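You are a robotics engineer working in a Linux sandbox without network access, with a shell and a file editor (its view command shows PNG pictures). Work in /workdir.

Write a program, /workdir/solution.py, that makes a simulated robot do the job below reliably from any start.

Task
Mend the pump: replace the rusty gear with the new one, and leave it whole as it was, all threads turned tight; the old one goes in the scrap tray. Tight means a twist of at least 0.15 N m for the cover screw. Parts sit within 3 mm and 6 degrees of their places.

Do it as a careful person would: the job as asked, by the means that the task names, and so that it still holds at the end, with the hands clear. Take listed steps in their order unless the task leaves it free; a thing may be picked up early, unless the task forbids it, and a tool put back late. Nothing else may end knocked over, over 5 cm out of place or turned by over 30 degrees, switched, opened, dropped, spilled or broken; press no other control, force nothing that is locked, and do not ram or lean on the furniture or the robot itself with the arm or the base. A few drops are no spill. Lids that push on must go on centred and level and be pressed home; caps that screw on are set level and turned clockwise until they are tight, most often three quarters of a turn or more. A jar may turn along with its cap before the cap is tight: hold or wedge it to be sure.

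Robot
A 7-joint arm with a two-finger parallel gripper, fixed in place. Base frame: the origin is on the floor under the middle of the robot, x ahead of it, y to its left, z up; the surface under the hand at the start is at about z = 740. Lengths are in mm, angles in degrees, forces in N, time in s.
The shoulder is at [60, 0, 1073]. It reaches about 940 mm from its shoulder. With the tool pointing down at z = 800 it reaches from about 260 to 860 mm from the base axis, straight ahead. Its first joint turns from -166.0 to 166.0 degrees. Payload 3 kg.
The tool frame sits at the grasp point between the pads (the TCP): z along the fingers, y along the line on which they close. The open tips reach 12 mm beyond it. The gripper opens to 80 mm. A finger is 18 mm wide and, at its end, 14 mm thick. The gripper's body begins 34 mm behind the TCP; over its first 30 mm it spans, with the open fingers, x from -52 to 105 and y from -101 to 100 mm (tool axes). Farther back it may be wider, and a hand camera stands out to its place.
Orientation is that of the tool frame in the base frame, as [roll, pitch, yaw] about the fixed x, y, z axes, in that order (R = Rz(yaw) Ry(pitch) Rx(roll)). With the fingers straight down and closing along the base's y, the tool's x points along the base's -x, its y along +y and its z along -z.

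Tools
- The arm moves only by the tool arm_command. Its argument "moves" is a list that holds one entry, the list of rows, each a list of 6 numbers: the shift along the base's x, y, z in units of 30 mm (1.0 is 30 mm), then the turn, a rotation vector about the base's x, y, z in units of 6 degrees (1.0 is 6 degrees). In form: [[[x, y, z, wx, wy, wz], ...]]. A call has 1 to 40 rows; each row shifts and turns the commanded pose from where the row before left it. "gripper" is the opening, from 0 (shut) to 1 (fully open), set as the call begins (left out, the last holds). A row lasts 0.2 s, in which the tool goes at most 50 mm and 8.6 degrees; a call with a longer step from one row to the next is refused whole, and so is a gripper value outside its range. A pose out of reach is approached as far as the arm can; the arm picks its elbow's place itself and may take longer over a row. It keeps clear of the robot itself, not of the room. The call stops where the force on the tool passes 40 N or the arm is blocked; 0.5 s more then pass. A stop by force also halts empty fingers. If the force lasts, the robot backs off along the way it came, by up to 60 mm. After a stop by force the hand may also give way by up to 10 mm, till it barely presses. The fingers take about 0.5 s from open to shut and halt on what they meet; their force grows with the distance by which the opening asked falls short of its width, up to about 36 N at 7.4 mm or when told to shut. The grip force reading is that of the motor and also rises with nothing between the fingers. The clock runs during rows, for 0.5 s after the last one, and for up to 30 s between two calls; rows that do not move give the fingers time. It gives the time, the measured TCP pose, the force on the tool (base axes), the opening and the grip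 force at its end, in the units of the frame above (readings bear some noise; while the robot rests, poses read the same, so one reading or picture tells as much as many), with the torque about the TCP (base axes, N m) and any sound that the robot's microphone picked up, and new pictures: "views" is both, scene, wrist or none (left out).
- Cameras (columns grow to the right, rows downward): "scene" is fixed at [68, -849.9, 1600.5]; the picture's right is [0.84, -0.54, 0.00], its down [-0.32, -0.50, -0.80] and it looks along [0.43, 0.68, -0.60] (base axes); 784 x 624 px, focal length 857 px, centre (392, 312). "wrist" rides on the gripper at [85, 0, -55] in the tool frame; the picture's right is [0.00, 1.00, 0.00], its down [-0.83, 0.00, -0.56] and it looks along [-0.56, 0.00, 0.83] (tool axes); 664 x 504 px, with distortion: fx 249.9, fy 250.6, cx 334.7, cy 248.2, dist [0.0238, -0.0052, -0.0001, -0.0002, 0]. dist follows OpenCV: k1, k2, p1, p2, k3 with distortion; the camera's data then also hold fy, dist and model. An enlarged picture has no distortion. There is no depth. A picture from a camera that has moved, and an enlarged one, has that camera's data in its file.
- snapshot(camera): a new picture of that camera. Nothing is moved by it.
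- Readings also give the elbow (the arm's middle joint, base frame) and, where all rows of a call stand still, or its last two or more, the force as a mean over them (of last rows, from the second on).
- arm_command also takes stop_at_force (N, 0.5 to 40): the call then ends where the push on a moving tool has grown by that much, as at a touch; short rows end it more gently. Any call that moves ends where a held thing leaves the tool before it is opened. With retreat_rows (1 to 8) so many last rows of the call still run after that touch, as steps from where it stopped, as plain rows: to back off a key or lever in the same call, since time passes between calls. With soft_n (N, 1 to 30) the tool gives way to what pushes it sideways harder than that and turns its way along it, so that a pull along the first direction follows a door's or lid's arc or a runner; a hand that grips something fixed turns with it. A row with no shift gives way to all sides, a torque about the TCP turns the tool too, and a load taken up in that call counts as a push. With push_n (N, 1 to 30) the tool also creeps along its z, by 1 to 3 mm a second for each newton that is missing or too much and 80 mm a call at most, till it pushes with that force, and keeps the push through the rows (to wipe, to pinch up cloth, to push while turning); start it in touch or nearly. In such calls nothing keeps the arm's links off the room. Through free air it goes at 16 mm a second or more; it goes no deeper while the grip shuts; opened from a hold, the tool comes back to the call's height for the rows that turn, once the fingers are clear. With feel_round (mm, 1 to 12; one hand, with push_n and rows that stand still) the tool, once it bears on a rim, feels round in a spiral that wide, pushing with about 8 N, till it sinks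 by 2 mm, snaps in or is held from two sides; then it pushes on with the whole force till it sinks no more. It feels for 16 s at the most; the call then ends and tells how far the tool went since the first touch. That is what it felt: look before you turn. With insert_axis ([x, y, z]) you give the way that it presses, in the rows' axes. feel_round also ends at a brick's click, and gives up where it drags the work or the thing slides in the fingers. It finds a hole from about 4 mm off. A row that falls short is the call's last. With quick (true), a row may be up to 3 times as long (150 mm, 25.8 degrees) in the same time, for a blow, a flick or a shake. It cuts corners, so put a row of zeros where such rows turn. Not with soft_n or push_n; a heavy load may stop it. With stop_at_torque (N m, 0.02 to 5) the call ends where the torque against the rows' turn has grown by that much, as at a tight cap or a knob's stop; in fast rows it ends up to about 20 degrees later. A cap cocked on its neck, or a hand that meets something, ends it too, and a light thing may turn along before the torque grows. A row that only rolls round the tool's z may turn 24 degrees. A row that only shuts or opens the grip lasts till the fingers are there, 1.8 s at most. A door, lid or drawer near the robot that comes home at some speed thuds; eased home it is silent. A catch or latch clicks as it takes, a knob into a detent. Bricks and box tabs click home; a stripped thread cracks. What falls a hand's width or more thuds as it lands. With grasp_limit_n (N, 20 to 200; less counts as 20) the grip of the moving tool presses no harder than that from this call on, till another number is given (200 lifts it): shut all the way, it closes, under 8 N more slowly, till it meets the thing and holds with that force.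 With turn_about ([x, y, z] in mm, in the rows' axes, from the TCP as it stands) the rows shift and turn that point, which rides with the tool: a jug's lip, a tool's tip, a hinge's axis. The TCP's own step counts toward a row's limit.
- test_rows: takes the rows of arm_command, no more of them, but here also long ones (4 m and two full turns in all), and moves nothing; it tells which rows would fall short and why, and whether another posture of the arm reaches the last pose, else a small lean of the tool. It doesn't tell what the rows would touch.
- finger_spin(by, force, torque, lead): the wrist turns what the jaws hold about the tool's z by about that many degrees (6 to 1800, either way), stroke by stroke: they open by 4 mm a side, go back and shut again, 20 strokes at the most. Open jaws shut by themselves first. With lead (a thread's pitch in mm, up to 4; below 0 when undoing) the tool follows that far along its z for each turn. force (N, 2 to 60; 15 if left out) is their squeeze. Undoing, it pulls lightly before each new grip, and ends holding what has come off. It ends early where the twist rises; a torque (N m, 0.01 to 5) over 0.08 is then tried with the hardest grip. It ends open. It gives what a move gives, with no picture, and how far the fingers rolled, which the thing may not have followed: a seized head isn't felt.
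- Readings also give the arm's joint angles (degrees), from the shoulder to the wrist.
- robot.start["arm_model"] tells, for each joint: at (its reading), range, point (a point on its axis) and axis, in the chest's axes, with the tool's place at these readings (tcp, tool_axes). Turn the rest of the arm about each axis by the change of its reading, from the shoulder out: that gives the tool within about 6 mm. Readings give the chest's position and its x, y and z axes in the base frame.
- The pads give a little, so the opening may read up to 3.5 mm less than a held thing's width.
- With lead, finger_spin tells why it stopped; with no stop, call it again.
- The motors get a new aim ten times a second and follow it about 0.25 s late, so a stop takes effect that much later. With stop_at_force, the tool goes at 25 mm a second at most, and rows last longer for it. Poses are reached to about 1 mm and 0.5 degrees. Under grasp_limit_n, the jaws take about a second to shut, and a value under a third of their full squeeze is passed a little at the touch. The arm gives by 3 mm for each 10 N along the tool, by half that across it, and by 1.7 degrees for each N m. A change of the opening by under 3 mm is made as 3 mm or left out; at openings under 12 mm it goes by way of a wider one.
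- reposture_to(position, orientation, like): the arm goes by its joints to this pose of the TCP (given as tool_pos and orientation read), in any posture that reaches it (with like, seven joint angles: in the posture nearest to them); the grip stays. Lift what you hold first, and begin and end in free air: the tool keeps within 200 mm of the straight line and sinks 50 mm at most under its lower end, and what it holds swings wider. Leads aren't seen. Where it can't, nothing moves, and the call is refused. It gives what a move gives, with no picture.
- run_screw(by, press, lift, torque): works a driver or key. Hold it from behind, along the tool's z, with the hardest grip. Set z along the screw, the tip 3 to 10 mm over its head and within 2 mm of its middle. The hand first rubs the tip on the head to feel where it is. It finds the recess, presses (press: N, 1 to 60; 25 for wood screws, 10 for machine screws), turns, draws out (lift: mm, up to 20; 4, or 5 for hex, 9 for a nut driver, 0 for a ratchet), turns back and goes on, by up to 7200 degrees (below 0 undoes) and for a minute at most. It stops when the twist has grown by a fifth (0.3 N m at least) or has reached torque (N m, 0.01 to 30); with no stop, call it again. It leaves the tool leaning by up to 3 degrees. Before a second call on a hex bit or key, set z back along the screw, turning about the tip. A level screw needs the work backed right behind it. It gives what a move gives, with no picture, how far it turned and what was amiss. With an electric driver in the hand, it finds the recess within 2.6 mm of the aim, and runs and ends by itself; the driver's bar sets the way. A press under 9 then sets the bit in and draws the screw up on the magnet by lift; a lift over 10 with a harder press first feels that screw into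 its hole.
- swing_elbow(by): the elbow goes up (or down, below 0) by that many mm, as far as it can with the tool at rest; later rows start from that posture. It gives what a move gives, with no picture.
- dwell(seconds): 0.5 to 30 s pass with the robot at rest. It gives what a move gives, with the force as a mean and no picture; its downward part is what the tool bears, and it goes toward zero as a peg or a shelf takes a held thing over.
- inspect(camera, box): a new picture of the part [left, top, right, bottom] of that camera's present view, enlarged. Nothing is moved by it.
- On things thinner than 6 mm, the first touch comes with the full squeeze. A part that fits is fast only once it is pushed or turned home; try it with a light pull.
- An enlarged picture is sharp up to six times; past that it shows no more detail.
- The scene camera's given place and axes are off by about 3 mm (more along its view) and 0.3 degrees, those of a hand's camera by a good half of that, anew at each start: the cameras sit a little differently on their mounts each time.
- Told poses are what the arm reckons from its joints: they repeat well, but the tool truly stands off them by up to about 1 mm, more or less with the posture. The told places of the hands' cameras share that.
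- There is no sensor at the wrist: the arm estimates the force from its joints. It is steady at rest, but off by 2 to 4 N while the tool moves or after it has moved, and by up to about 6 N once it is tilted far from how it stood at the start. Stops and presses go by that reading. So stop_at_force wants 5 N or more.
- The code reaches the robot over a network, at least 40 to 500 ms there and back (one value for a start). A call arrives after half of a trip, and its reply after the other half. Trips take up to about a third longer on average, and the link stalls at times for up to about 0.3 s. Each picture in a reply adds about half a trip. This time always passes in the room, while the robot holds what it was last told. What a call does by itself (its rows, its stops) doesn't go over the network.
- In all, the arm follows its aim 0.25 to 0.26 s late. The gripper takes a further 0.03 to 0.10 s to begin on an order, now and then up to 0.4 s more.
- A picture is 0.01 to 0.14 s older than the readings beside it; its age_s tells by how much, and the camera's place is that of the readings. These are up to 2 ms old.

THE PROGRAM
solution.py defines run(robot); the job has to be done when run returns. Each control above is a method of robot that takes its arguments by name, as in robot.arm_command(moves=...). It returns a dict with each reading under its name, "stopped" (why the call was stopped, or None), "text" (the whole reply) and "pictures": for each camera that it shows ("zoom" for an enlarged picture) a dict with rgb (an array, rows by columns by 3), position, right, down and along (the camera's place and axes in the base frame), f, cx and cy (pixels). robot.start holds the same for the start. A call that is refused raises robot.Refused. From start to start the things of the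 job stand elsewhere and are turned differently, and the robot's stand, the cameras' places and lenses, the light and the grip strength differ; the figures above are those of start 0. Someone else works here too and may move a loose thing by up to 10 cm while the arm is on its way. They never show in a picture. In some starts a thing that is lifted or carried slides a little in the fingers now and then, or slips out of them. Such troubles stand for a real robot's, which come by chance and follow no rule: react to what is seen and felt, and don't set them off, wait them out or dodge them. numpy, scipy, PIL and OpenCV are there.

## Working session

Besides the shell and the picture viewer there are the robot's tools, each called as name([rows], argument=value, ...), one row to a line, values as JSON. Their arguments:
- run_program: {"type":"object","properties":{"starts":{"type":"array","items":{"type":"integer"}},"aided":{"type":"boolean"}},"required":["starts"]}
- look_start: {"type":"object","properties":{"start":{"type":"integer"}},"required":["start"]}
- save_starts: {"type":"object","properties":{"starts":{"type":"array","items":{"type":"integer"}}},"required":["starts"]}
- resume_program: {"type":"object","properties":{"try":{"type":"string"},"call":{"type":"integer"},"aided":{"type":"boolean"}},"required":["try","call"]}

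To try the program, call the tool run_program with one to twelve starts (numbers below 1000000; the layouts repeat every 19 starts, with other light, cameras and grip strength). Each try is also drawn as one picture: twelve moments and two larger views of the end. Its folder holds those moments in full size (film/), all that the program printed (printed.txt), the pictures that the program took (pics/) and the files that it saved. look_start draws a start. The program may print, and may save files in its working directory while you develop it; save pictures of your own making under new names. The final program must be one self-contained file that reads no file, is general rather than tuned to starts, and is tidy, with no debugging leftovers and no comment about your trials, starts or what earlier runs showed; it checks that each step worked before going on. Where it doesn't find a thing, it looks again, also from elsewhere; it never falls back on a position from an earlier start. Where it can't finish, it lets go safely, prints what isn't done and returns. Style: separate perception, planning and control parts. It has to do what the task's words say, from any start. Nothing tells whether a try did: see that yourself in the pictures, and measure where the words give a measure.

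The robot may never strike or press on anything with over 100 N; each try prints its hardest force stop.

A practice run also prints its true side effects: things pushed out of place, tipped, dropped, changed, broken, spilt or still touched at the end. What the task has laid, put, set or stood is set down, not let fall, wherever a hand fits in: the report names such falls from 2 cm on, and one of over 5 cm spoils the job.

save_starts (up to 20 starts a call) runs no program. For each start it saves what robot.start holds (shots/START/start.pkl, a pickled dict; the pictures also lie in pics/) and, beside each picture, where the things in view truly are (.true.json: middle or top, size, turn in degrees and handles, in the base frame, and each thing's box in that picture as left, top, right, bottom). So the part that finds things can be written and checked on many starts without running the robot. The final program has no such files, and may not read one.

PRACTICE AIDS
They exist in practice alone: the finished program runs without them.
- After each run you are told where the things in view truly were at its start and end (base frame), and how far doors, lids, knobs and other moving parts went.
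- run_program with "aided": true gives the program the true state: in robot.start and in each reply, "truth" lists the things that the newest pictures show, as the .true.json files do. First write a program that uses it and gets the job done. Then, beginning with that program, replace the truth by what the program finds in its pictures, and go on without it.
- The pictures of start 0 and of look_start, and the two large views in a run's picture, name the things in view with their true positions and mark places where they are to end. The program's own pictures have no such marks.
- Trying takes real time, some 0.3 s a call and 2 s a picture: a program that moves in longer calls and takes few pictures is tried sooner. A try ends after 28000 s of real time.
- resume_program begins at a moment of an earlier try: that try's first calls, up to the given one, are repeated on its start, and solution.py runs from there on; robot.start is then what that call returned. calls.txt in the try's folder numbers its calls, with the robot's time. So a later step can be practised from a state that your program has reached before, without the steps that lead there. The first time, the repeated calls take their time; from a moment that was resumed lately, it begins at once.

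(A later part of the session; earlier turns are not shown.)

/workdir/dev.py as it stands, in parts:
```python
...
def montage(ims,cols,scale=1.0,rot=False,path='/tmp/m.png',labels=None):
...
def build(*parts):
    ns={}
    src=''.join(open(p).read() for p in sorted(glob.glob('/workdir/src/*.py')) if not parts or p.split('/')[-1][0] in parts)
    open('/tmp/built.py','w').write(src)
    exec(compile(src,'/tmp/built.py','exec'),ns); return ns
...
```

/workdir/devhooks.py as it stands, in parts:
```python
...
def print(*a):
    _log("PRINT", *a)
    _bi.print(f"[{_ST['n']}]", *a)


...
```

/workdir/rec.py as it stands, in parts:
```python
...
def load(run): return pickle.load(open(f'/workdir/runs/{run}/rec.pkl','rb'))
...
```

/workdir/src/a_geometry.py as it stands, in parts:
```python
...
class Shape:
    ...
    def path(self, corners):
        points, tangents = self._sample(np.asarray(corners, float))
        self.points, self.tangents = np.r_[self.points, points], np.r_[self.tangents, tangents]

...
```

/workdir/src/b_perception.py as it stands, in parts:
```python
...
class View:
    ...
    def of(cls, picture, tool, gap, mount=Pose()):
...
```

```bash
cd /workdir && cat rec.py && cat dev.py && ls runs | tail -30 && ls runs/021_start60 | head && python rec.py runs/021_start60 40 52
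```

```text
import pickle,sys,numpy as np
def load(run): return pickle.load(open(f'/workdir/runs/{run}/rec.pkl','rb'))
def show(run,a,b,names=()):
    np.set_printoptions(precision=1,suppress=True,linewidth=220)
    R=load(run)
    for i in range(a,min(b+1,len(R))):
        n,kw,r=R[i]; kw=dict(kw); m=kw.pop('moves',None)
        s=f"{i} {n[:4]} "
        if m: m=np.array(m[0]); s+=f"{len(m)}r {m.sum(0)*[30,30,30,6,6,6]} { {k:(round(v,2) if isinstance(v,float) else v) for k,v in kw.items() if k!='insert_axis'} } -> {r['tool_pos']} {r['orientation']} F{r['ft_force']} gap {r['finger_gap']} {(r['stopped'] or '')[:50]}"
        for x in r.get('truth') or []:
            if any(k in x['name'] for k in names): s+=f" | {x['centre']} {x['yaw']} t{x['tilt']}"
        print(s)
if __name__=='__main__': show(sys.argv[1],int(sys.argv[2]),int(sys.argv[3]),sys.argv[4:])
import pickle, glob, numpy as np, cv2
def load(path):
    L=pickle.load(open(path,'rb'))
    for e in L:
        e['pic']['rgb']=cv2.imdecode(e['pic'].pop('png'),cv2.IMREAD_COLOR)
    return L
def logs(*runs):
    f=[p for r in runs for p in glob.glob(f'/workdir/runs/{r}_start*/log.pkl')]
    return sorted(f,key=lambda p:int(p.split('start')[-1].split('/')[0]))
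def sel(L,tag,cam=None): return [e for e in L if e['tag']==tag and (cam is None or e['cam']==cam)]
def tr(e,name): return [x for x in (e['truth'] or []) if x['name']==name]
def montage(ims,cols,scale=1.0,rot=False,path='/tmp/m.png',labels=None):
    ims=[cv2.resize(i[::-1,::-1] if rot else i,None,fx=scale,fy=scale,interpolation=cv2.INTER_AREA) for i in ims]
    ims=[cv2.cvtColor(i,cv2.COLOR_GRAY2RGB) if i.ndim==2 else i for i in ims]
    h=max(i.shape[0] for i in ims); w=max(i.shape[1] for i in ims)
    out=np.zeros((h*-(-len(ims)//cols),w*cols,3),np.uint8)
    for k,i in enumerate(ims):
        out[k//cols*h:k//cols*h+i.shape[0],k%cols*w:k%cols*w+i.shape[1]]=i
        if labels: cv2.putText(out,str(labels[k]),(k%cols*w+3,k//cols*h+14),0,0.45,(255,255,0),1)
    cv2.imwrite(path,out[:,:,::-1])
from scipy.spatial.transform import Rotation as Rot
def proj(p,X):
    q=(X-np.array(p['position']))@np.array([p['right'],p['down'],p['along']]).T
    x,y=q[...,0]/q[...,2],q[...,1]/q[...,2]
    if 'dist' in p:
        k1,k2,p1,p2,_=p['dist']; r=x*x+y*y; k=1+k1*r+k2*r*r
        x,y=x*k+2*p1*x*y+p2*(r+2*x*x),y*k+p1*(r+2*y*y)+2*p2*x*y
    return np.stack([p['f']*x+p['cx'],p.get('fy',p['f'])*y+p['cy']],-1)
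def ortho(p,c,th,hx,hy,res,grid=10):
    u,v=np.meshgrid(np.arange(-hx,hx,res),np.arange(-hy,hy,res))
    X=np.array(c)+Rot.from_euler('z',th,degrees=True).apply(np.c_[-v.ravel(),-u.ravel(),0*u.ravel()])
    uv=proj(p,X).reshape(*u.shape,2).astype('f')
    im=cv2.remap(p['rgb'],uv[...,0],uv[...,1],cv2.INTER_CUBIC)
    im=(255*(im/255.)**0.7).astype('u1')
    for g in np.arange(-100,101,grid):
        for h in np.arange(-100,101,grid): cv2.circle(im,(int(round((g+hx)/res)),int(round((h+hy)/res))),1,(255,0,255) if g or h else (0,255,255),-1)
    return im
def build(*parts):
    ns={}
    src=''.join(open(p).read() for p in sorted(glob.glob('/workdir/src/*.py')) if not parts or p.split('/')[-1][0] in parts)
    open('/tmp/built.py','w').write(src)
    exec(compile(src,'/tmp/built.py','exec'),ns); return ns
def tool_of(e,S): return S['Pose'](e['tool_pos'],Rot.from_euler('xyz',e['orientation'],degrees=True).as_matrix())
def view_of(e,S,mount=None): return S['View'].of(e['pic'],tool_of(e,S),e['gap'],mount or S['Pose']())
def true_pump(L,S):
    e=L[0]; C=np.mean([x['centre'] for x in tr(e,'cover screw')],0) if len(tr(e,'cover screw'))==4 else np.array(tr(e,'pump cover')[0]['centre']); C[2]=790
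    return S['Pose'](C,S['turn']([0,0,tr(e,'pump cover')[0]['yaw']+90]))
def draw(patch,shape=None,pose=None,s=1,col=(255,0,255)):
    im=np.clip(np.exp(patch.logs)-12,0,255); im=(255*(im/255)**0.75).astype('u1'); im[patch.clear==0]//=2
    im=cv2.resize(im,None,fx=s,fy=s,interpolation=cv2.INTER_CUBIC)
    if shape is not None:
        pts,_=shape.edges(pose.inverse()(patch.camera.t))
        for u,v in (patch.project(pose(pts))+0.5)*s-0.5: cv2.circle(im,(int(round(u)),int(round(v))),0 if s<2 else 1,col,-1)
    return im
016_start43
016_start44
016_start45
016_start46
016_start47
017_start48
017_start49
017_start50
017_start51
017_start52
017_start53
017_start54
017_start55
017_start56
018_start57
018_start58
019_start57
020_start57
021_start58
021_start59
021_start60
021_start61
021_start62
021_start63
021_start64
021_start65
021_start66
021_start67
021_start68
021_start69
calls.txt
film
film.png
log.txt
pics
printed.txt
rec.pkl
solution.pyTraceback (most recent call last):
  File "/workdir/rec.py", line 13, in <module>
    if __name__=='__main__': show(sys.argv[1],int(sys.argv[2]),int(sys.argv[3]),sys.argv[4:])
                             ~~~~^^^^^^^^^^^^^^^^^^^^^^^^^^^^^^^^^^^^^^^^^^^^^^^^^^^^^^^^^^^^
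  File "/workdir/rec.py", line 5, in show
    R=load(run)
  File "/workdir/rec.py", line 2, in load
    def load(run): return pickle.load(open(f'/workdir/runs/{run}/rec.pkl','rb'))
                                      ~~~~^^^^^^^^^^^^^^^^^^^^^^^^^^^^^^^^^^^^^
FileNotFoundError: [Errno 2] No such file or directory: '/workdir/runs/runs/021_start60/rec.pkl'
```

```bash
cd /workdir && cut -c1-200 runs/021_start60/log.txt | head -90
```

```text
[15 25s] fit_pump 0.74 [430.6 431.  790. ] yaw 45.01 tilt 0.06 mount [1.5 1.8 1.1] [ 0.4  0.1 -0.2] 
[18 41s] push_down P[ -0.4 -24.   32.9] yaw -0.0 tilt 0.1 
[32 63s] fit_pump 0.75 [430.7 431.  790.6] yaw 45.01 tilt 0.28 mount [1.8 2.1 0.8] [ 0.3 -0.9 -0.5] 
[32 63s] find_tray 0.59 P[ -33.7 -173.5  -50. ] yaw 2.7 tilt 0.0 
[38 78s] fit_gear 0.49 P[ 75.9 -78.2 -28.2] yaw -12.5 tilt 0.3 (3c)
[38 78s] find_gear new gear | true@38 P[ 75.1 -78.  -26.6] yaw 62.0 tilt 0 (4c)
[38 78s] take_stock [430.5 430.7 790.6] 45.0 | true@38 P[-0.9 -0.2  9.4] yaw -45.0 tilt 0 (11c)
[44 92s] fit_cover 0.85 P[ 0.4  0.  -0. ] yaw -0.0 tilt 0.2 
[44 92s] find_cover  | true@44 P[-0.9 -0.2  9.4] yaw -45.0 tilt 0 
[48 107s]   stop: stopped in row 1: the force on the tool passed its limit at 40 N (the readings are from after the stop); the c F [0.4, -1.5, -0.6] gap 11.8
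[58 140s] tug 0.0 
[63 152s] tug 2.7 
[65 155s] turn_screw 0 1 undone 1740 
[98 240s] tug 2.2 
[100 244s] turn_screw 2 1 undone 1540 
[114 293s] tug 3.1 
[116 297s] turn_screw 1 1 undone 1450 
[149 382s] tug 2.8 
[151 386s] turn_screw 3 1 undone 1540 
[155 396s] take cover P[ 0.3  0.  16. ] yaw 90.0 tilt 0.2 width 58 gap 58.0 miss [-0.3 -0.6 -0.6] 
[156 399s] lift True z 858.4 
[156 399s] choose_landing cover P[-101.8   84.9  -50. ] yaw -0.1 tilt 0.0 (5c)
[158 408s] fit_held 0.64 moved [-0.5 -0.6  0. ] turned [-0.  -0.4 -0.1] 
[160 413s]   stop: stopped in row 8: the force on the tool changed by as much as was asked; the commanded pose now lies on the ro F [-0.6, 0.5, -2.8] gap 58.0
[162 417s] take_cover_off ==== False (9c)
[168 427s] fit_cover 0.73 P[-100.1   84.5  -50.1] yaw -0.3 tilt 1.5 
[168 427s] find_cover  | true@168 P[-102.    84.   -40.6] yaw -45.0 tilt 0 
[168 427s] take_cover_off ==== True 
[174 440s] fit_idler 0.74 P[  0.7 -15.2  -9.9] yaw 14.6 tilt 0.7 
[174 440s] find_gear rusty gear | true@174 P[ -0.2 -15.   -8.6] yaw -31.0 tilt 0 
[178 451s] take rusty gear P[  0.6 -15.4  14.1] yaw 87.1 tilt 0.7 width 12 gap 11.4 miss [-0.7 -0.7  0.2] 
[179 454s] lift True z 840.2 
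[179 454s] choose_landing rusty gear P[ -33.3 -173.5  -23.9] yaw -15.4 tilt 0.8 
[182 458s] find_tray 0.55 P[ -40.6 -175.4  -50. ] yaw -0.7 tilt 0.0 
[184 461s] fit_held 0.40 moved [-0.4 -0.4 -1.1] turned [-0.1 -1.3  1. ] 
[186 466s]   stop: stopped in row 7: the force on the tool changed by as much as was asked; the commanded pose now lies on the ro F [-0.2, -0.8, 2.2] gap 11.3
[188 469s] scrap_old_gear ==== False (4c)
[194 479s] fit_gear 0.62 P[ -33.6 -174.1  -24.4] yaw -15.1 tilt 0.2 (4c)
[194 479s] find_gear rusty gear | true@194 P[ -34.8 -174.1  -22.6] yaw -60.0 tilt 0 (4c)
[196 479s] find_tray 0.66 P[ -38.3 -174.4  -50. ] yaw 3.9 tilt 0.0 
[196 479s] scrap_old_gear ==== True (5c)
[202 497s] fit_gear 0.51 P[ 76.2 -78.1 -28.6] yaw -12.6 tilt 0.4 (4c)
[202 497s] find_gear new gear | true@202 P[ 75.5 -78.  -26.6] yaw 62.0 tilt 0 (4c)
[206 515s] take new gear P[ 76.1 -78.2  -4.6] yaw -25.5 tilt 0.4 width 12 gap 11.6 miss [ 0.2  0.  -0.5] 
[207 517s] lift True z 793.4 
[207 517s] choose_landing new gear P[  0. -15. -10.] yaw 134.6 tilt 0.0 
[209 522s] fit_held 0.23 moved [ 0.9 -0.9 -0.3] turned [-0.1  1.2 -0.6] 
[212 536s]   stop: stopped in row 5: it sank and bears again, or is held from two sides; the commanded pose is now the measured o F [0.8, -0.2, -0.5] gap 11.4
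[212 536s] push_down P[ -2.2 -15.7  13. ] yaw 121.1 tilt 1.3 
[214 540s] fit_new_gear ==== False (7c)
[220 550s] fit_idler 0.69 P[  0.1 -15.  -10.3] yaw 13.1 tilt 1.1 
[220 550s] find_gear new gear | true@220 P[ -0.9 -15.7  -8.6] yaw -152.0 tilt 0 
[220 550s] fit_new_gear ==== True 
[226 561s] fit_cover 0.73 P[-100.2   84.6  -49.9] yaw -0.5 tilt 1.0 
[226 561s] find_cover  | true@226 P[-102.    84.   -40.6] yaw -45.0 tilt 0 
[230 572s] take cover P[-100.5   84.5  -33.9] yaw 89.5 tilt 1.0 width 58 gap 58.1 miss [-0.5 -0.1  0. ] 
[231 574s] lift True z 767.9 
[233 577s] fit_held 0.70 moved [ 0.4 -0.8  0.2] turned [-0.3 -0.   0.2] 
[236 590s]   stop: stopped in row 5: it sank and bears again, or is held from two sides; the commanded pose is now the measured o F [0.6, 2.0, -2.3] gap 58.0
[236 590s] push_down P[-1.8  0.  16.3] yaw 90.0 tilt 0.9 
[238 594s] put_cover_on ==== False 
[244 604s] fit_cover 0.83 P[-0.1 -0.4  0.3] yaw -0.0 tilt 0.1 
[244 604s] find_cover  | true@244 P[-0.9 -0.2  9.4] yaw -45.0 tilt 0 
[244 604s] put_cover_on ==== True 
[250 616s] fit_cover 0.81 P[ 0.  -0.2 -0. ] yaw 0.0 tilt 0.1 
[250 616s] find_cover  | true@250 P[-0.9 -0.2  9.4] yaw -45.0 tilt 0 
[250 616s] fit_heads 5.0/0.81 4.9/0.78 4.9/0.77 5.1/0.80 
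[265 669s] turn_screw 0 -1 undone 1740 
[297 748s] turn_screw 2 -1 undone 1540 
[316 804s] turn_screw 1 -1 undone 1450 
[349 894s] turn_screw 3 -1 undone 1540 
[349 894s] tighten_screws ==== False (3c)
[355 904s] fit_cover 0.85 P[-0.  -0.1  0.1] yaw -0.0 tilt 0.1 
[355 904s] find_cover  | true@355 P[-0.9 -0.2  9.4] yaw -45.0 tilt 0 
[355 904s] fit_heads -0.1/0.87 -0.1/0.86 0.1/0.84 0.1/0.89 
[364 936s] turn_screw 0 -1 undone 1740 
[367 947s]   stop: stopped in row 1: the force on the tool passed its limit at 40 N (the readings are from after the stop); the c F [0.2, -0.9, -0.5] gap 18.5
[367 947s] turn_screw -> Setback the fingers missed a screw's head
[367 947s] tighten_screws -> Setback the fingers missed a screw's head
[367 947s] PRINT Setback: the fingers missed a screw's head.
[375 960s] fit_cover 0.86 P[ 0.  -0.3 -0.1] yaw -0.0 tilt 0.1 
[375 960s] find_cover  | true@375 P[-0.9 -0.2  9.4] yaw -45.0 tilt 0 
[375 960s] fit_heads 0.0/0.86 0.2/0.87 0.0/0.86 -0.0/0.88 
[387 994s]   stop: stopped in row 1: the force on the tool passed its limit at 40 N (the readings are from after the stop); the c F [0.0, 0.0, 0.4] gap 11.9
[389 997s] turn_screw 2 -1 undone 1540 
[397 1021s] turn_screw 1 -1 undone 1450 
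[410 1060s] turn_screw 3 -1 undone 1540 
[410 1060s] tighten_screws ==== False 
[416 1070s] fit_cover 0.84 P[ 0.1 -0.2 -0.1] yaw -0.1 tilt 0.1 
[416 1070s] find_cover  | true@416 P[-0.9 -0.2  9.4] yaw -45.0 tilt 0 
```

```bash
cd /workdir && python rec.py 021_start60 44 54 | cut -c1-260; python rec.py 021_start60 363 368 | cut -c1-260; python rec.py 021_start60 376 389 | cut -c1-260; python rec.py 021_start63 44 49 | cut -c1-260;  python rec.py 021_start63 101 107 | cut -c1-260; python - <<'E'
import rec
R=rec.load('021_start60')
print(R[48][2]['text'])
print(R[367][2]['text'])
E
```

```text
44 insp 
45 arm_ 31r [  13.6  -40.7  -35.9   -0.1    0.2 -223.9] {'gripper': 0.23} -> [445.5, 390.5, 850.4] [179.9, -0.3, 125.6] F[0.3, 0.6, 1.3] gap 17.6 
46 arm_ 9r [ -0.9  -0.8 -25.3  -0.3  -0.1  -0.2] {'stop_at_force': 9.0} -> [444.4, 389.6, 826.0] [-179.9, 0.1, 125.7] F[0.3, -0.1, 0.5] gap 17.6 
47 arm_ 1r [ 0.2  0.1 -0.9  0.1 -0.  -0.3] {} -> [444.6, 389.6, 825.0] [-179.9, 0.1, 125.1] F[0.2, -0.5, -0.4] gap 17.6 
48 arm_ 15r [  0.   0.   1.   0.   0. 290.] {'gripper': 0.0} -> [444.0, 389.1, 825.0] [-179.9, 0.1, 125.1] F[0.4, -1.5, -0.6] gap 11.8 stopped in row 1: the force on the tool passed its
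49 arm_ 3r [0.  0.  0.1 0.  0.  0.3] {'gripper': 0.23} -> [444.1, 389.1, 824.6] [-180.0, 0.2, 125.6] F[0.6, -0.3, -0.4] gap 17.8 
50 arm_ 15r [  0.   0.   1.   0.   0. 290.] {'gripper': 0.0} -> [444.6, 389.1, 826.0] [-179.9, 0.2, 55.4] F[2.7, -1.6, -2.0] gap 11.9 
51 arm_ 15r [   0.     0.    -0.9    0.     0.  -290. ] {'gripper': 0.23} -> [443.8, 389.5, 825.3] [-179.9, -0.1, 125.1] F[0.2, 1.3, 0.6] gap 17.9 
52 arm_ 15r [  0.   0.   1.   0.   0. 290.] {'gripper': 0.0} -> [444.9, 389.5, 826.3] [179.9, 0.3, 55.5] F[1.9, -1.4, -0.9] gap 12.1 
53 arm_ 15r [   0.     0.    -1.2    0.     0.  -290.1] {'gripper': 0.23} -> [444.9, 389.2, 824.7] [-179.8, 0.1, 124.7] F[-0.1, -1.0, -0.5] gap 18.1 
54 arm_ 15r [  0.   0.   1.   0.   0. 290.] {'gripper': 0.0} -> [444.4, 389.0, 826.0] [-179.8, 0.2, 55.4] F[1.9, -1.3, -1.2] gap 12.0 
363 arm_ 1r [0. 0. 0. 0. 0. 0.] {'gripper': 0.23} -> [444.4, 388.7, 825.2] [-179.9, 0.1, 124.5] F[-0.9, -1.0, -1.6] gap 18.0 
364 arm_ 6r [ 0.  0. 25.  0.  0.  0.] {} -> [444.4, 390.2, 848.5] [-179.9, 0.1, 125.0] F[-0.5, -0.3, -1.1] gap 18.0 
365 arm_ 29r [-28.1  81.5   6.9   0.2   0.2 206.6] {'gripper': 0.23} -> [417.1, 470.5, 855.6] [179.7, 0.0, -28.6] F[0.0, -2.5, -0.1] gap 18.0 
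366 arm_ 10r [ -0.8   1.2 -30.5   0.3  -0.1   0.2] {'stop_at_force': 9.0} -> [416.6, 472.1, 825.5] [-179.9, 0.0, -28.1] F[0.4, -1.5, 0.4] gap 18.0 
367 arm_ 7r [   0.     0.    -0.4    0.     0.  -110. ] {'gripper': 0.0} -> [415.7, 470.7, 825.5] [-180.0, 0.1, -28.0] F[0.2, -0.9, -0.5] gap 18.5 stopped in row 1: the force on the tool passed its
368 arm_ 1r [0. 0. 0. 0. 0. 0.] {'gripper': 0.41} -> [415.9, 470.7, 825.6] [-180.0, 0.0, -28.0] F[0.1, -1.0, -0.4] gap 32.2 
376 arm_ 22r [-14.5  40.9 -29.4  -0.4   0.  147.3] {'gripper': 0.23} -> [417.0, 472.2, 856.0] [-179.7, -0.2, -28.6] F[-0.4, 0.1, -0.8] gap 18.4 
377 arm_ 10r [ -0.7  -0.5 -30.9  -0.2   0.3   0.2] {'stop_at_force': 9.0} -> [416.4, 472.2, 825.3] [179.7, -0.1, -28.1] F[-0.4, 0.3, 0.2] gap 18.4 
378 arm_ 7r [   0.     0.    -0.4    0.     0.  -110. ] {'gripper': 0.0} -> [417.2, 471.2, 825.5] [179.9, 0.4, -138.5] F[1.5, -2.4, 2.2] gap 12.0 
379 arm_ 7r [  0.    0.   -0.4   0.    0.  110.1] {'gripper': 0.23} -> [415.6, 472.2, 824.0] [179.6, 0.0, -27.5] F[0.8, -0.7, 0.2] gap 18.0 
380 arm_ 1r [ 0.7 -0.5  1.1  0.4 -0.2 -0.9] {} -> [416.7, 471.6, 825.1] [-179.8, 0.1, -29.0] F[0.2, -0.1, -0.7] gap 18.0 
381 arm_ 7r [   0.     0.    -0.4    0.     0.  -110. ] {'gripper': 0.0} -> [416.9, 471.3, 825.3] [-179.9, 0.2, -139.0] F[-1.3, -1.0, 2.7] gap 12.0 
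382 arm_ 7r [  0.    0.   -0.2   0.    0.  110.6] {'gripper': 0.23} -> [416.5, 471.8, 824.4] [-179.8, -0.1, -27.7] F[-0.5, -0.4, -1.0] gap 18.0 
383 arm_ 7r [   0.     0.    -0.4    0.     0.  -110. ] {'gripper': 0.0} -> [417.3, 471.7, 824.0] [-179.7, 0.4, -138.4] F[-1.1, 1.0, -0.6] gap 12.1 
384 arm_ 7r [  0.    0.    1.1   0.    0.  110. ] {'gripper': 0.23} -> [417.3, 471.3, 825.5] [-179.8, -0.1, -27.8] F[-0.7, -1.7, -1.1] gap 18.1 
385 arm_ 7r [   0.     0.    -0.4    0.     0.  -110. ] {'gripper': 0.0} -> [417.3, 471.5, 825.3] [-179.7, 0.1, -138.4] F[-2.1, -1.0, 0.5] gap 12.0 
386 arm_ 7r [  0.    0.   -0.2   0.    0.  110. ] {'gripper': 0.23} -> [416.9, 471.5, 824.6] [-179.9, -0.2, -27.5] F[-0.8, -0.1, 0.2] gap 18.0 
387 arm_ 7r [   0.     0.    -0.4    0.     0.  -110. ] {'gripper': 0.0} -> [416.4, 470.4, 824.0] [-180.0, -0.1, -28.1] F[0.0, 0.0, 0.4] gap 11.9 stopped in row 1: the force on the tool passed its
388 arm_ 1r [0. 0. 0. 0. 0. 0.] {'gripper': 0.23} -> [416.4, 470.4, 823.9] [-180.0, 0.0, -28.1] F[-0.6, 0.0, 0.1] gap 17.9 
389 arm_ 6r [ 0.  0. 25.  0.  0.  0.] {} -> [416.4, 470.3, 848.3] [-180.0, 0.0, -28.1] F[-0.8, -0.2, 0.1] gap 17.9 
44 insp 
45 arm_ 37r [  15.4  -41.2  -35.     0.1    0.2 -267.9] {'gripper': 0.23} -> [373.9, 529.8, 851.1] [-179.9, 0.1, 139.1] F[-0.8, 1.6, 0.6] gap 17.7 
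46 arm_ 9r [  0.8   1.2 -25.7   0.1   0.    0.2] {'stop_at_force': 9.0} -> [374.5, 531.5, 825.5] [-179.9, 0.1, 139.2] F[0.3, 2.5, -0.2] gap 17.7 
47 arm_ 15r [  0.   0.   1.   0.   0. 290.] {'gripper': 0.0} -> [373.8, 530.7, 825.5] [-179.9, 0.1, 139.7] F[-0.3, -0.8, 1.1] gap 11.9 stopped in row 1: the force on the tool passed its
48 arm_ 3r [ 0.   0.  -0.1  0.   0.  -0.4] {'gripper': 0.23} -> [373.7, 530.7, 825.4] [-179.9, 0.1, 139.2] F[-0.5, 0.4, -0.7] gap 17.9 
49 arm_ 15r [  0.   0.   1.   0.   0. 290.] {'gripper': 0.0} -> [374.1, 530.7, 826.2] [179.9, 0.2, 69.3] F[-1.5, -0.6, -0.2] gap 10.5 
101 arm_ 7r [  0.    0.    0.4   0.    0.  110. ] {'gripper': 0.0} -> [345.1, 613.1, 825.7] [179.9, -0.2, -27.7] F[-1.9, -2.5, 0.8] gap 12.2 
102 arm_ 7r [   0.     0.    -0.3    0.     0.  -110.8] {'gripper': 0.23} -> [346.3, 613.5, 824.8] [179.9, 0.0, -139.1] F[-0.1, 1.0, -0.9] gap 18.2 
103 arm_ 7r [  0.    0.    0.4   0.    0.  110. ] {'gripper': 0.0} -> [345.2, 613.0, 825.7] [179.8, 0.1, -28.2] F[-1.6, -3.4, 1.5] gap 11.8 
104 arm_ 2r [0. 0. 3. 0. 0. 0.] {} -> [345.5, 614.2, 829.0] [179.9, 0.1, -28.5] F[-1.3, 0.8, 0.5] gap 11.8 
105 arm_ 2r [ 0.  0. -3.  0.  0.  0.] {} -> [344.9, 613.0, 826.2] [179.4, 0.2, -28.6] F[0.6, 0.0, -0.2] gap 11.8 stopped in row 2: the force on the tool passed its
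106 arm_ 1r [0. 0. 0. 0. 0. 0.] {'gripper': 0.23} -> [344.9, 613.0, 826.2] [179.4, 0.2, -28.6] F[0.6, 0.0, 0.0] gap 17.8 
107 arm_ 6r [ 0.  0. 25.  0.  0.  0.] {} -> [345.4, 612.9, 851.4] [179.4, 0.1, -28.6] F[-0.7, 0.5, -0.8] gap 17.8 
time_s: 106.9
tool_pos: [444.0, 389.1, 825.0]
orientation: [-179.9, 0.1, 125.1]
ft_force: [0.4, -1.5, -0.6]
wrist_torque: [0.28, 0.02, 0.01]
finger_gap: 11.8
grasp_force: 31.6
joint angles: [25.6, 25.1, 18.7, 127.3, -16.0, 29.9, 111.5]
elbow: [232.8, 112.0, 1326.1]
joints allow a turn about the tool's z of: [60.0, -350.0]
chest position: [-0.1, -0.1, 1073.0]
chest axes: [[1.0, 0.0, 0.0], [0.0, 1.0, 0.0], [0.0, 0.0, 1.0]]
stops so far: 1, the hardest at 40 N
stopped in row 1: the force on the tool passed its limit at 40 N (the readings are from after the stop); the commanded pose is now the measured one
time_s: 946.7
tool_pos: [415.7, 470.7, 825.5]
orientation: [-180.0, 0.1, -28.0]
ft_force: [0.2, -0.9, -0.5]
wrist_torque: [0.09, -0.1, 0.02]
finger_gap: 18.5
grasp_force: 5.7
joint angles: [21.4, 33.7, 31.3, 117.1, -28.7, 36.8, -80.0]
elbow: [262.0, 125.0, 1297.0]
joints allow a turn about the tool's z of: [250.0, -150.0]
chest position: [-0.1, -0.1, 1073.0]
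chest axes: [[1.0, 0.0, 0.0], [0.0, 1.0, 0.0], [0.0, 0.0, 1.0]]
stops so far: 2, the hardest at 40 N
stopped in row 1: the force on the tool passed its limit at 40 N (the readings are from after the stop); the commanded pose is now the measured one
```

```bash
cd /workdir && grep -l "left the tool" runs/*/calls.txt runs/*/printed.txt runs/*/log.txt 2>/dev/null; head -5 runs/021_start60/calls.txt; grep -h "left the" runs/*/calls.txt | head; for r in runs/021_*; do echo $r; grep "find_gear new gear" $r/log.txt | cut -c1-120 | head -2; done; ls runs | tr '\n' ' '
```

```text
runs/007_start19/printed.txt
runs/007_start22/printed.txt
runs/007_start30/printed.txt
1 0.2 s snapshot
2 0.8 s snapshot
3 4.2 s snapshot
4 10.1 s arm_command
5 10.6 s snapshot
runs/021_start58
[38 78s] find_gear new gear | true@38 P[ -76.  -101.9  -26.7] yaw -81.0 tilt 0 (4c)
[212 517s] find_gear new gear | true@212 P[ -75.8 -101.9  -26.7] yaw -81.0 tilt 0 (4c)
runs/021_start59
[38 68s] find_gear new gear | true@38 P[107.1  33.7 -26.9] yaw -92.0 tilt 0 (3c)
[221 482s] find_gear new gear | true@221 P[107.3  33.7 -26.9] yaw -92.0 tilt 0 (4c)
runs/021_start60
[38 78s] find_gear new gear | true@38 P[ 75.1 -78.  -26.6] yaw 62.0 tilt 0 (4c)
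[202 497s] find_gear new gear | true@202 P[ 75.5 -78.  -26.6] yaw 62.0 tilt 0 (4c)
runs/021_start61
[38 66s] find_gear new gear | true@38 P[-77.5 -27.8 -26.8] yaw -4.0 tilt 0 (4c)
[225 491s] find_gear new gear | true@225 P[-77.7 -27.8 -26.8] yaw -4.0 tilt 0 (3c)
runs/021_start62
[38 68s] find_gear new gear | true@38 P[116.3 -90.6 -26.1] yaw 9.0 tilt 0 (3c)
[220 466s] find_gear new gear | true@220 P[116.4 -90.4 -26.1] yaw 9.0 tilt 0 (4c)
runs/021_start63
[38 69s] find_gear new gear | true@38 P[ -56.2 -157.2  -26.9] yaw -54.0 tilt 0 (4c)
[233 514s] find_gear new gear | true@233 P[ -56.  -157.4  -26.9] yaw -54.0 tilt 0 (4c)
runs/021_start64
[38 66s] find_gear new gear | true@38 P[ 115.  -121.3  -26.2] yaw 10.0 tilt 0 (4c)
[215 453s] find_gear new gear | true@215 P[ 114.9 -121.3  -26.2] yaw 10.0 tilt 0 (3c)
runs/021_start65
[38 82s] find_gear new gear | true@38 P[ 74.5  40.6 -26.3] yaw -19.0 tilt 0 (3c)
[207 513s] find_gear new gear | true@207 P[ 74.8  40.5 -26.3] yaw -19.0 tilt 0 (4c)
runs/021_start66
[38 67s] find_gear new gear | true@38 P[ 131.4 -277.2  -27. ] yaw -25.0 tilt 0 (4c)
[215 472s] find_gear new gear | true@215 P[ 131.4 -277.2  -27. ] yaw -25.0 tilt 0 (4c)
runs/021_start67
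[38 67s] find_gear new gear | true@38 P[-106.2  -14.1  -26.7] yaw -131.0 tilt 0 (4c)
[216 450s] find_gear new gear | true@216 P[-106.3  -14.   -26.7] yaw -131.0 tilt 0 (3c)
runs/021_start68
[38 67s] find_gear new gear | true@38 P[104.6  15.6 -26.7] yaw -37.0 tilt 0 (4c)
[214 474s] find_gear new gear | true@214 P[104.6  15.5 -26.7] yaw -37.0 tilt 0 (5c)
runs/021_start69
[38 68s] find_gear new gear | true@38 P[ 97.9 -24.8 -26.5] yaw -123.0 tilt 0 (4c)
[262 570s] find_gear new gear | true@262 P[ 97.8 -24.9 -26.5] yaw -123.0 tilt 0 (4c)
002_start0 003_start0 004_start0 005_start0 005_start1 005_start2 005_start3 006_start0 006_start1 006_start3 006_start5 007_start19 007_start20 007_start21 007_start22 007_start23 007_start24 007_start25 007_start26 007_start27 007_start28 007_start29 007_start30 008_start0 008_start19 008_start4 009_start0 009_start19 009_start22 009_start3 009_start4 010_start19 011_start19 012_start19 013_start19 014_start19 015_start19 016_start38 016_start39 016_start40 016_start41 016_start42 016_start43 016_start44 016_start45 016_start46 016_start47 017_start48 017_start49 017_start50 017_start51 017_start52 017_start53 017_start54 017_start55 017_start56 018_start57 018_start58 019_start57 020_start57 021_start58 021_start59 021_start60 021_start61 021_start62 021_start63 021_start64 021_start65 021_start66 021_start67 021_start68 021_start69 
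```

```bash
cd /workdir && ls exp; for r in runs/016_* runs/017_*; do echo "$r: $(head -c 300 $r/printed.txt | tr '\n' '|')"; done
```

```text
free.py
runs/016_start38:      new gear [508.0, 119.0, 757.0] 180.0 90 [738.0, 777.0] [35.0, 35.0, 48.0]|
runs/016_start39:      new gear [227.0, 565.0, 760.0] -72.0 46 [726.0, 794.0] [35.0, 35.0, 48.0]|
runs/016_start40:      new gear [249.0, 523.0, 758.0] -18.0 126 [724.0, 792.0] [35.0, 35.0, 48.0]|
runs/016_start41:      new gear [285.0, 410.0, 757.0] 137.0 90 [736.0, 779.0] [35.0, 35.0, 48.0]|
runs/016_start42:      new gear [273.0, 618.0, 757.0] -50.0 90 [733.0, 782.0] [35.0, 35.0, 48.0]|
runs/016_start43:      new gear [316.0, 515.0, 760.0] 1.0 46 [726.0, 794.0] [35.0, 35.0, 48.0]|
runs/016_start44:      new gear [248.0, 544.0, 758.0] 164.0 126 [727.0, 790.0] [35.0, 35.0, 48.0]|
runs/016_start45:      new gear [334.0, 531.0, 760.0] -1.0 46 [726.0, 794.0] [35.0, 35.0, 48.0]|
runs/016_start46:      new gear [293.0, 489.0, 760.0] -26.0 46 [727.0, 793.0] [35.0, 35.0, 48.0]|
runs/016_start47:      new gear [276.0, 406.0, 757.0] -47.0 90 [735.0, 780.0] [35.0, 35.0, 48.0]|
runs/017_start48:      new gear [237.0, 577.0, 758.0] 36.0 126 [729.0, 787.0] [35.0, 35.0, 48.0]|
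runs/017_start49:      new gear [152.0, 565.0, 760.0] -40.0 46 [727.0, 793.0] [35.0, 35.0, 48.0]|
runs/017_start50:      new gear [320.0, 517.0, 757.0] -44.0 90 [737.0, 778.0] [35.0, 35.0, 48.0]|
runs/017_start51:      new gear [122.0, 463.0, 757.0] 134.0 90 [733.0, 782.0] [35.0, 35.0, 48.0]|
runs/017_start52:      new gear [189.0, 599.0, 760.0] -130.0 46 [730.0, 791.0] [35.0, 35.0, 48.0]|
runs/017_start53:      new gear [477.0, 141.0, 757.0] -93.0 90 [733.0, 782.0] [35.0, 35.0, 48.0]|
runs/017_start54:      new gear [353.0, 436.0, 758.0] -104.0 126 [724.0, 792.0] [35.0, 35.0, 48.0]|
runs/017_start55:      new gear [259.0, 471.0, 758.0] 25.0 126 [727.0, 790.0] [35.0, 35.0, 48.0]|
runs/017_start56:      new gear [284.0, 623.0, 757.0] -45.0 90 [738.0, 777.0] [35.0, 35.0, 48.0]|
```

```bash
cd /workdir && for s in 19 22 30; do echo == $s; grep -n -B3 -A3 "left the tool" runs/007_start$s/printed.txt | cut -c1-260 | head -24; done; cat exp/free.py | head -40
```

```text
== 19
27- carry 46.8 gf 28.5 gap 11.5 ([1.0, 0.0, -22.0], 99.0, 0)  []
28- carry 48.8 gf 28.9 gap 11.5 ([1.0, -0.0, -22.0], 99.0, 0)  []
29- carry 51.1 gf 29.4 gap 11.5 ([1.0, 0.0, -22.0], 99.0, 0)  []
30: carry 53.6 gf 22.4 gap 0.0 ([22.0, 32.0, -111.0], 101.0, 1) stopped in row 10: the held thing left the tool; the commanded pose is now the measured one []
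31-lost 55.2 gf 22.4 gap 0.0 ([44.0, 26.0, -119.0], -4.0, 46)  []
32-{'name': 'new gear', 'centre': [602.0, -66.0, 760.0], 'size': [35.0, 35.0, 48.0], 'yaw': -4.0, 'tilt': 46, 'foot_top_z': [731.0, 790.0]}
== 22
1-moved [0. 0. 0.]
2-moved [0. 0. 0.]
3-grip 6.1 gf 30.7 gap 11.4 ([-0.0, -1.0, -22.0], 62.0, 0)  []
4:lift 7.6 gf 22.9 gap 0.0 ([0.0, 1.0, -94.0], 54.0, 0) stopped in row 4: the held thing left the tool; the commanded pose is now the measured one []
5- carry 9.8 gf 22.4 gap 0.0 ([180.0, 70.0, -116.0], 54.0, 0)  []
6-lost 11.7 gf 22.3 gap 0.0 ([180.0, 70.0, -116.0], 54.0, 0)  []
7-{'name': 'new gear', 'centre': [539.0, 429.0, 764.0], 'size': [35.0, 35.0, 48.0], 'yaw': 54.0, 'tilt': 0, 'foot_top_z': [740.0, 788.0]}
== 30
12-moved [0. 0. 0.]
13-moved [0. 0. 0.]
14-grip 28.0 gf 30.8 gap 11.5 ([1.0, 0.0, -22.0], -37.0, 0)  []
15:lift 29.4 gf 21.3 gap 0.0 ([1.0, 2.0, -93.0], -36.0, 2) stopped in row 4: the held thing left the tool; the commanded pose is now the measured one []
16- carry 31.6 gf 21.6 gap 0.0 ([133.0, 156.0, -116.0], -36.0, 0)  []
17-lost 33.4 gf 21.7 gap 0.0 ([133.0, 156.0, -116.0], -36.0, 0)  []
18-{'name': 'new gear', 'centre': [351.0, 656.0, 764.0], 'size': [35.0, 35.0, 48.0], 'yaw': -36.0, 'tilt': 0, 'foot_top_z': [740.0, 788.0]}


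def _scr(robot):
    r = _REC[-1][2]
    return [(x['centre'][2], x['yaw']) for x in r['truth'] if x['name'] == 'cover screw']


def _DEV_RUN(robot):
    job = Job(robot); arm = job.arm
    C = np.array(arm.tool.t); far = C[1] > 300
    pump = Pose((359.2, 570.6, 790.5), turn(Z * 45)) if far else Pose((607.3, 48.9, 791), turn(Z * 0.1))
    arm.move(hand_pose(pump(Z * 90), middle_yaw(pump.t)), views="wrist")
    def rows(*a, **k): arm.send(a, **k)
    for rep in range(2):
        for variant in ("none", "pull5back", "pull2back", "pull5ccw", "pull5drop", "noneup"):
            out = []
            for screw in range(4):
                place, lo, hi = plan_strokes(pump, screw); mid = (lo + hi) / 2
                start = hand_pose(place, mid - 50)
                arm.move(start.nudged(Z * 28), opening=18); arm.move(start, step=8); arm.settle(start)
                y0 = _scr(robot)
                arm.roll(60, Z * 0.2, 0.0)
                y1 = _scr(robot); z = arm.tool.t[2]
                if variant == "pull5back": rows([0, 0, 2.5, 0, 0, 0], [0, 0, 2.5, 0, 0, 0]); z = arm.tool.t[2] - z; rows([0, 0, -2.5, 0, 0, 0], [0, 0, -2.5, 0, 0, 0])
                if variant == "pull2back": rows([0, 0, 2, 0, 0, 0]); z = arm.tool.t[2] - z; rows([0, 0, -2, 0, 0, 0])
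                if variant == "pull5ccw": rows([0, 0, 2.5, 0, 0, 0], [0, 0, 2.5, 0, 0, 0]); z = arm.tool.t[2] - z; rows(*[[0, 0, -2, 0, 0, 8]] * 3, [0, 0, 0, 0, 0, 8], [0, 0, 0, 0, 0, 8])
                if variant == "pull5drop": rows([0, 0, 2.5, 0, 0, 0], [0, 0, 2.5, 0, 0, 0]); z = arm.tool.t[2] - z
                if variant == "noneup": rows(*[[0, 0, 0, 0, 0, 8]] * 5, opening=18)
                y2 = _scr(robot)
                arm.grip(18); arm.move(arm.tool.nudged(Z * 28), step=10)
                y3 = _scr(robot)
                k = [2, 3, 1, 0][screw]
                out.append(f"{wrap(y1[k][1]-y0[k][1]):.0f}/{wrap(y2[k][1]-y1[k][1]):.0f}/{wrap(y3[k][1]-y2[k][1]):.0f} z{z if z < 100 else 0:.1f}")
            tool = hand_pose(pump(Z * 16), pump.yaw + 90)
            arm.move(tool.nudged(Z * 40), opening=74); arm.move(tool, step=8); arm.settle(tool); arm.grip(0)
            stuck = arm.feel_to(tool.nudged(Z * 12), force=22, step=3)
            _bi.print(variant, out, "STUCK" if stuck else "free", round(arm.tool.t[2] - tool.t[2], 1), [s[0] for s in _scr(robot)])
            arm.move(tool, step=3); arm.grip(74); arm.move(tool.nudged(Z * 45))
```

```bash
cd /workdir && grep -h "find_tray\|choose_landing rusty" runs/021_start6[1-5]/log.txt | cut -c1-100; ls runs/021_start63/pics | tr '\n' ' ' | cut -c1-1500
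```

```text
[32 54s] find_tray 0.57 P[ -22.7 -192.2  -50. ] yaw 104.7 tilt 0.0 
[184 418s] choose_landing rusty gear P[ -22.9 -192.2  -23.9] yaw 45.1 tilt 1.5 
[187 422s] find_tray 0.29 P[ -41.6 -209.5  -50. ] yaw 14.7 tilt 0.0 
[196 438s] find_tray 0.86 P[ -22.6 -191.7  -50. ] yaw 104.4 tilt 0.0 
[210 462s] find_tray 0.32 P[  -4.  -177.2  -50. ] yaw 14.8 tilt 0.0 
[219 481s] find_tray 0.80 P[ -21.3 -194.7  -50. ] yaw 103.5 tilt 0.0 
[32 54s] find_tray 0.59 P[ -30.3 -176.4  -50. ] yaw 1.2 tilt 0.0 
[194 429s] choose_landing rusty gear P[ -30.2 -176.2  -23.9] yaw 14.5 tilt 0.6 
[197 433s] find_tray 0.38 P[ -32.9 -163.4  -50. ] yaw 1.2 tilt 0.0 
[197 433s] choose_landing rusty gear P[ -32.9 -163.4  -23.9] yaw 14.5 tilt 0.6 
[200 435s] find_tray 0.52 P[ -31.  -173.3  -50. ] yaw 1.1 tilt 0.0 
[214 452s] find_tray 0.78 P[ -30.  -174.7  -50. ] yaw -0.6 tilt 0.0 
[32 56s] find_tray 0.60 P[ -69.8 -270.7  -50. ] yaw 90.8 tilt 0.0 
[195 447s] choose_landing rusty gear P[ -69.6 -270.9  -23.9] yaw 14.6 tilt 0.8 
[198 452s] find_tray 0.40 P[ -70.4 -250.4  -50. ] yaw 90.6 tilt 0.0 
[198 452s] choose_landing rusty gear P[ -70.4 -250.4  -23.9] yaw 14.6 tilt 0.8 
[201 455s] find_tray 0.33 P[ -70.4 -250.   -50. ] yaw 90.6 tilt 0.0 
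[210 472s] find_tray 0.84 P[ -69.9 -270.4  -50. ] yaw 90.4 tilt 0.0 
[210 472s] choose_landing rusty gear P[ -69.9 -270.4  -24. ] yaw -151.3 tilt 0.3 
[213 476s] find_tray 0.64 P[ -54.4 -258.3  -50. ] yaw 0.1 tilt 0.0 
[213 476s] choose_landing rusty gear P[ -61.8 -261.8  -28. ] yaw -151.9 tilt 0.3 (5c)
[227 499s] find_tray 0.39 P[ -70.2 -250.2  -50. ] yaw 90.2 tilt 0.0 
[32 54s] find_tray 0.69 P[ -35.8 -182.4  -50. ] yaw 70.2 tilt 0.0 
[177 397s] choose_landing rusty gear P[ -35.8 -182.4  -23.9] yaw 14.8 tilt 1.0 
[180 401s] find_tray 0.42 P[ -45.2 -204.3  -50. ] yaw 69.9 tilt 0.0 
[180 401s] choose_landing rusty gear P[ -45.2 -204.3  -23.9] yaw 14.7 tilt 1.0 
[183 403s] find_tray 0.31 P[ -45.3 -204.3  -50. ] yaw 69.8 tilt 0.0 
[192 419s] find_tray 0.86 P[ -36.5 -181.4  -50. ] yaw 70.7 tilt 0.0 
[192 419s] choose_landing rusty gear P[ -36.5 -181.4  -24. ] yaw -141.9 tilt 0.4 
[195 424s] find_tray 0.41 P[ -40.7 -189.5  -50. ] yaw 70.4 tilt 0.0 
[209 440s] find_tray 0.42 P[ -45.  -204.3  -50. ] yaw 70.2 tilt 0.0 
[32 67s] find_tray 0.75 P[ -32.1 -185.4  -50. ] yaw 120.5 tilt 0.0 
[184 469s] choose_landing rusty gear P[ -31.8 -185.5  -23.9] yaw 15.0 tilt 0.7 
[187 473s] find_tray 0.58 P[ -29.4 -188.6  -50. ] yaw 120.4 tilt 0.0 
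[201 496s] find_tray 0.58 P[ -34.8 -196.3  -50. ] yaw 121.0 tilt 0.0 
000_scene.json 000_scene.png 000_wrist.json 000_wrist.png 001_wrist.json 001_wrist.png 002_scene.json 002_scene.png 003_scene.json 003_scene.png 005_wrist.json 005_wrist.png 006_zoom.json 006_zoom.png 009_wrist.json 009_wrist.png 010_zoom.json 010_zoom.png 012_wrist.json 012_wrist.png 013_zoom.json 013_zoom.png 016_wrist.json 016_wrist.png 017_zoom.json 017_zoom.png 027_wrist.json 027_wrist.png 028_zoom.json 028_zoom.png 030_wrist.json 030_wrist.png 031_zoom.json 031_zoom.png 034_wrist.json 034_wrist.png 035_zoom.json 035_zoom.png 037_wrist.json 037_wrist.png 038_zoom.json 038_zoom.png 041_zoom.json 041_zoom.png 043_zoom.json 043_zoom.png 046_zoom.json 046_zoom.png 049_zoom.json 049_zoom.png 051_zoom.json 051_zoom.png 054_zoom.json 054_zoom.png 202_zoom.json 202_zoom.png 208_zoom.json 208_zoom.png 215_zoom.json 215_zoom.png 217_zoom.json 217_zoom.png 219_zoom.json 219_zoom.png 221_zoom.json 221_zoom.png 223_zoom.json 223_zoom.png 226_zoom.json 226_zoom.png 228_zoom.json 228_zoom.png 233_wrist.json 233_wrist.png 234_scene.json 234_scene.png 236_wrist.json 236_wrist.png 237_scene.json 237_scene.png 239_wrist.json 239_wrist.png 241_wrist.json 241_wrist.png 243_wrist.json 243_wrist.png 245_wrist.json 245_wrist.png 246_scene.json 246_scene.png 248_wrist.json 248_wrist.png 249_scene.json 249_scene.png 251_zoom.json 251_zoom.png 257_zoom.json 257_zoom.png 259_zoom.json 259_zoom.png 261_zoom.json 261_zoom.png 262_wrist.json 262_wrist.png 264_scene.json 264_scene.png 266_zoom.json 266
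```

```bash
cd /workdir && cat > rv.py <<'E'
"""Offline access to a dev run: records with their pictures."""
import pickle, glob, numpy as np, cv2, os
from scipy.spatial.transform import Rotation as Rot
class Run:
    def __init__(s, run, S):
        s.S=S; s.R=pickle.load(open(f'/workdir/runs/{run}/rec.pkl','rb'))
        files=sorted([f for f in glob.glob(f'/workdir/runs/{run}/pics/*.png') if not os.path.basename(f).startswith('000')], key=lambda f:int(os.path.basename(f).split('_')[0]))
        s.idx=[i for i,(n,k,r) in enumerate(s.R) if n in('snapshot','inspect')]
        assert len(files)==len(s.idx),(len(files),len(s.idx))
        s.file=dict(zip(s.idx,files))
        s.log=open(f'/workdir/runs/{run}/log.txt').read().split('\n')
    def cam(s,i): return list(s.R[i][2]['pictures'])[0]
    def pic(s,i):
        p=dict(s.R[i][2]['pictures'][s.cam(i)]); p['rgb']=cv2.imread(s.file[i])[:,:,::-1].copy(); return p
    def tool(s,i):
        r=s.R[i][2]; return s.S['Pose'](r['tool_pos'],Rot.from_euler('xyz',r['orientation'],degrees=True).as_matrix())
    def view(s,i,mount=None): return s.S['View'].of(s.pic(i),s.tool(i),s.R[i][2]['finger_gap'],mount or s.S['Pose']())
    def truth(s,name,upto=10**9):
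        t=None
        for n,k,r in s.R[:upto+1]:
            for x in r.get('truth') or []:
                if x['name']==name: t=x
        return t
    def marks(s,word): return [int(l[1:].split()[0]) for l in s.log if word in l and l.startswith('[')]
E
python - <<'E'
import dev, rv, numpy as np
S=dev.build()
ims=[];lab=[]
for st in (61,63,64):
    r=rv.Run(f'021_start{st}',S)
    m=r.marks('find_tray')
    print(m, r.truth('pump scrap'))
    for i in (m[1],m[-1] if st!=61 else m[-2]):
        ims+= [r.pic(i-1)['rgb'], r.pic(i)['rgb'][:504,:664]]; lab+=[f'{st} {i}','']
dev.montage(ims,4,0.55,labels=lab)
E
```

```text
[32, 187, 196, 210, 219] {'name': 'pump scrap', 'top': [550.0, 491.0, 744.0], 'size': [124.0, 94.0], 'yaw': 150.0}
[32, 198, 201, 210, 213, 227] {'name': 'pump scrap', 'top': [501.0, 331.0, 744.0], 'size': [124.0, 94.0], 'yaw': -45.0}
[32, 180, 183, 192, 195, 209] {'name': 'pump scrap', 'top': [569.0, 382.0, 744.0], 'size': [124.0, 94.0], 'yaw': 115.0}
```

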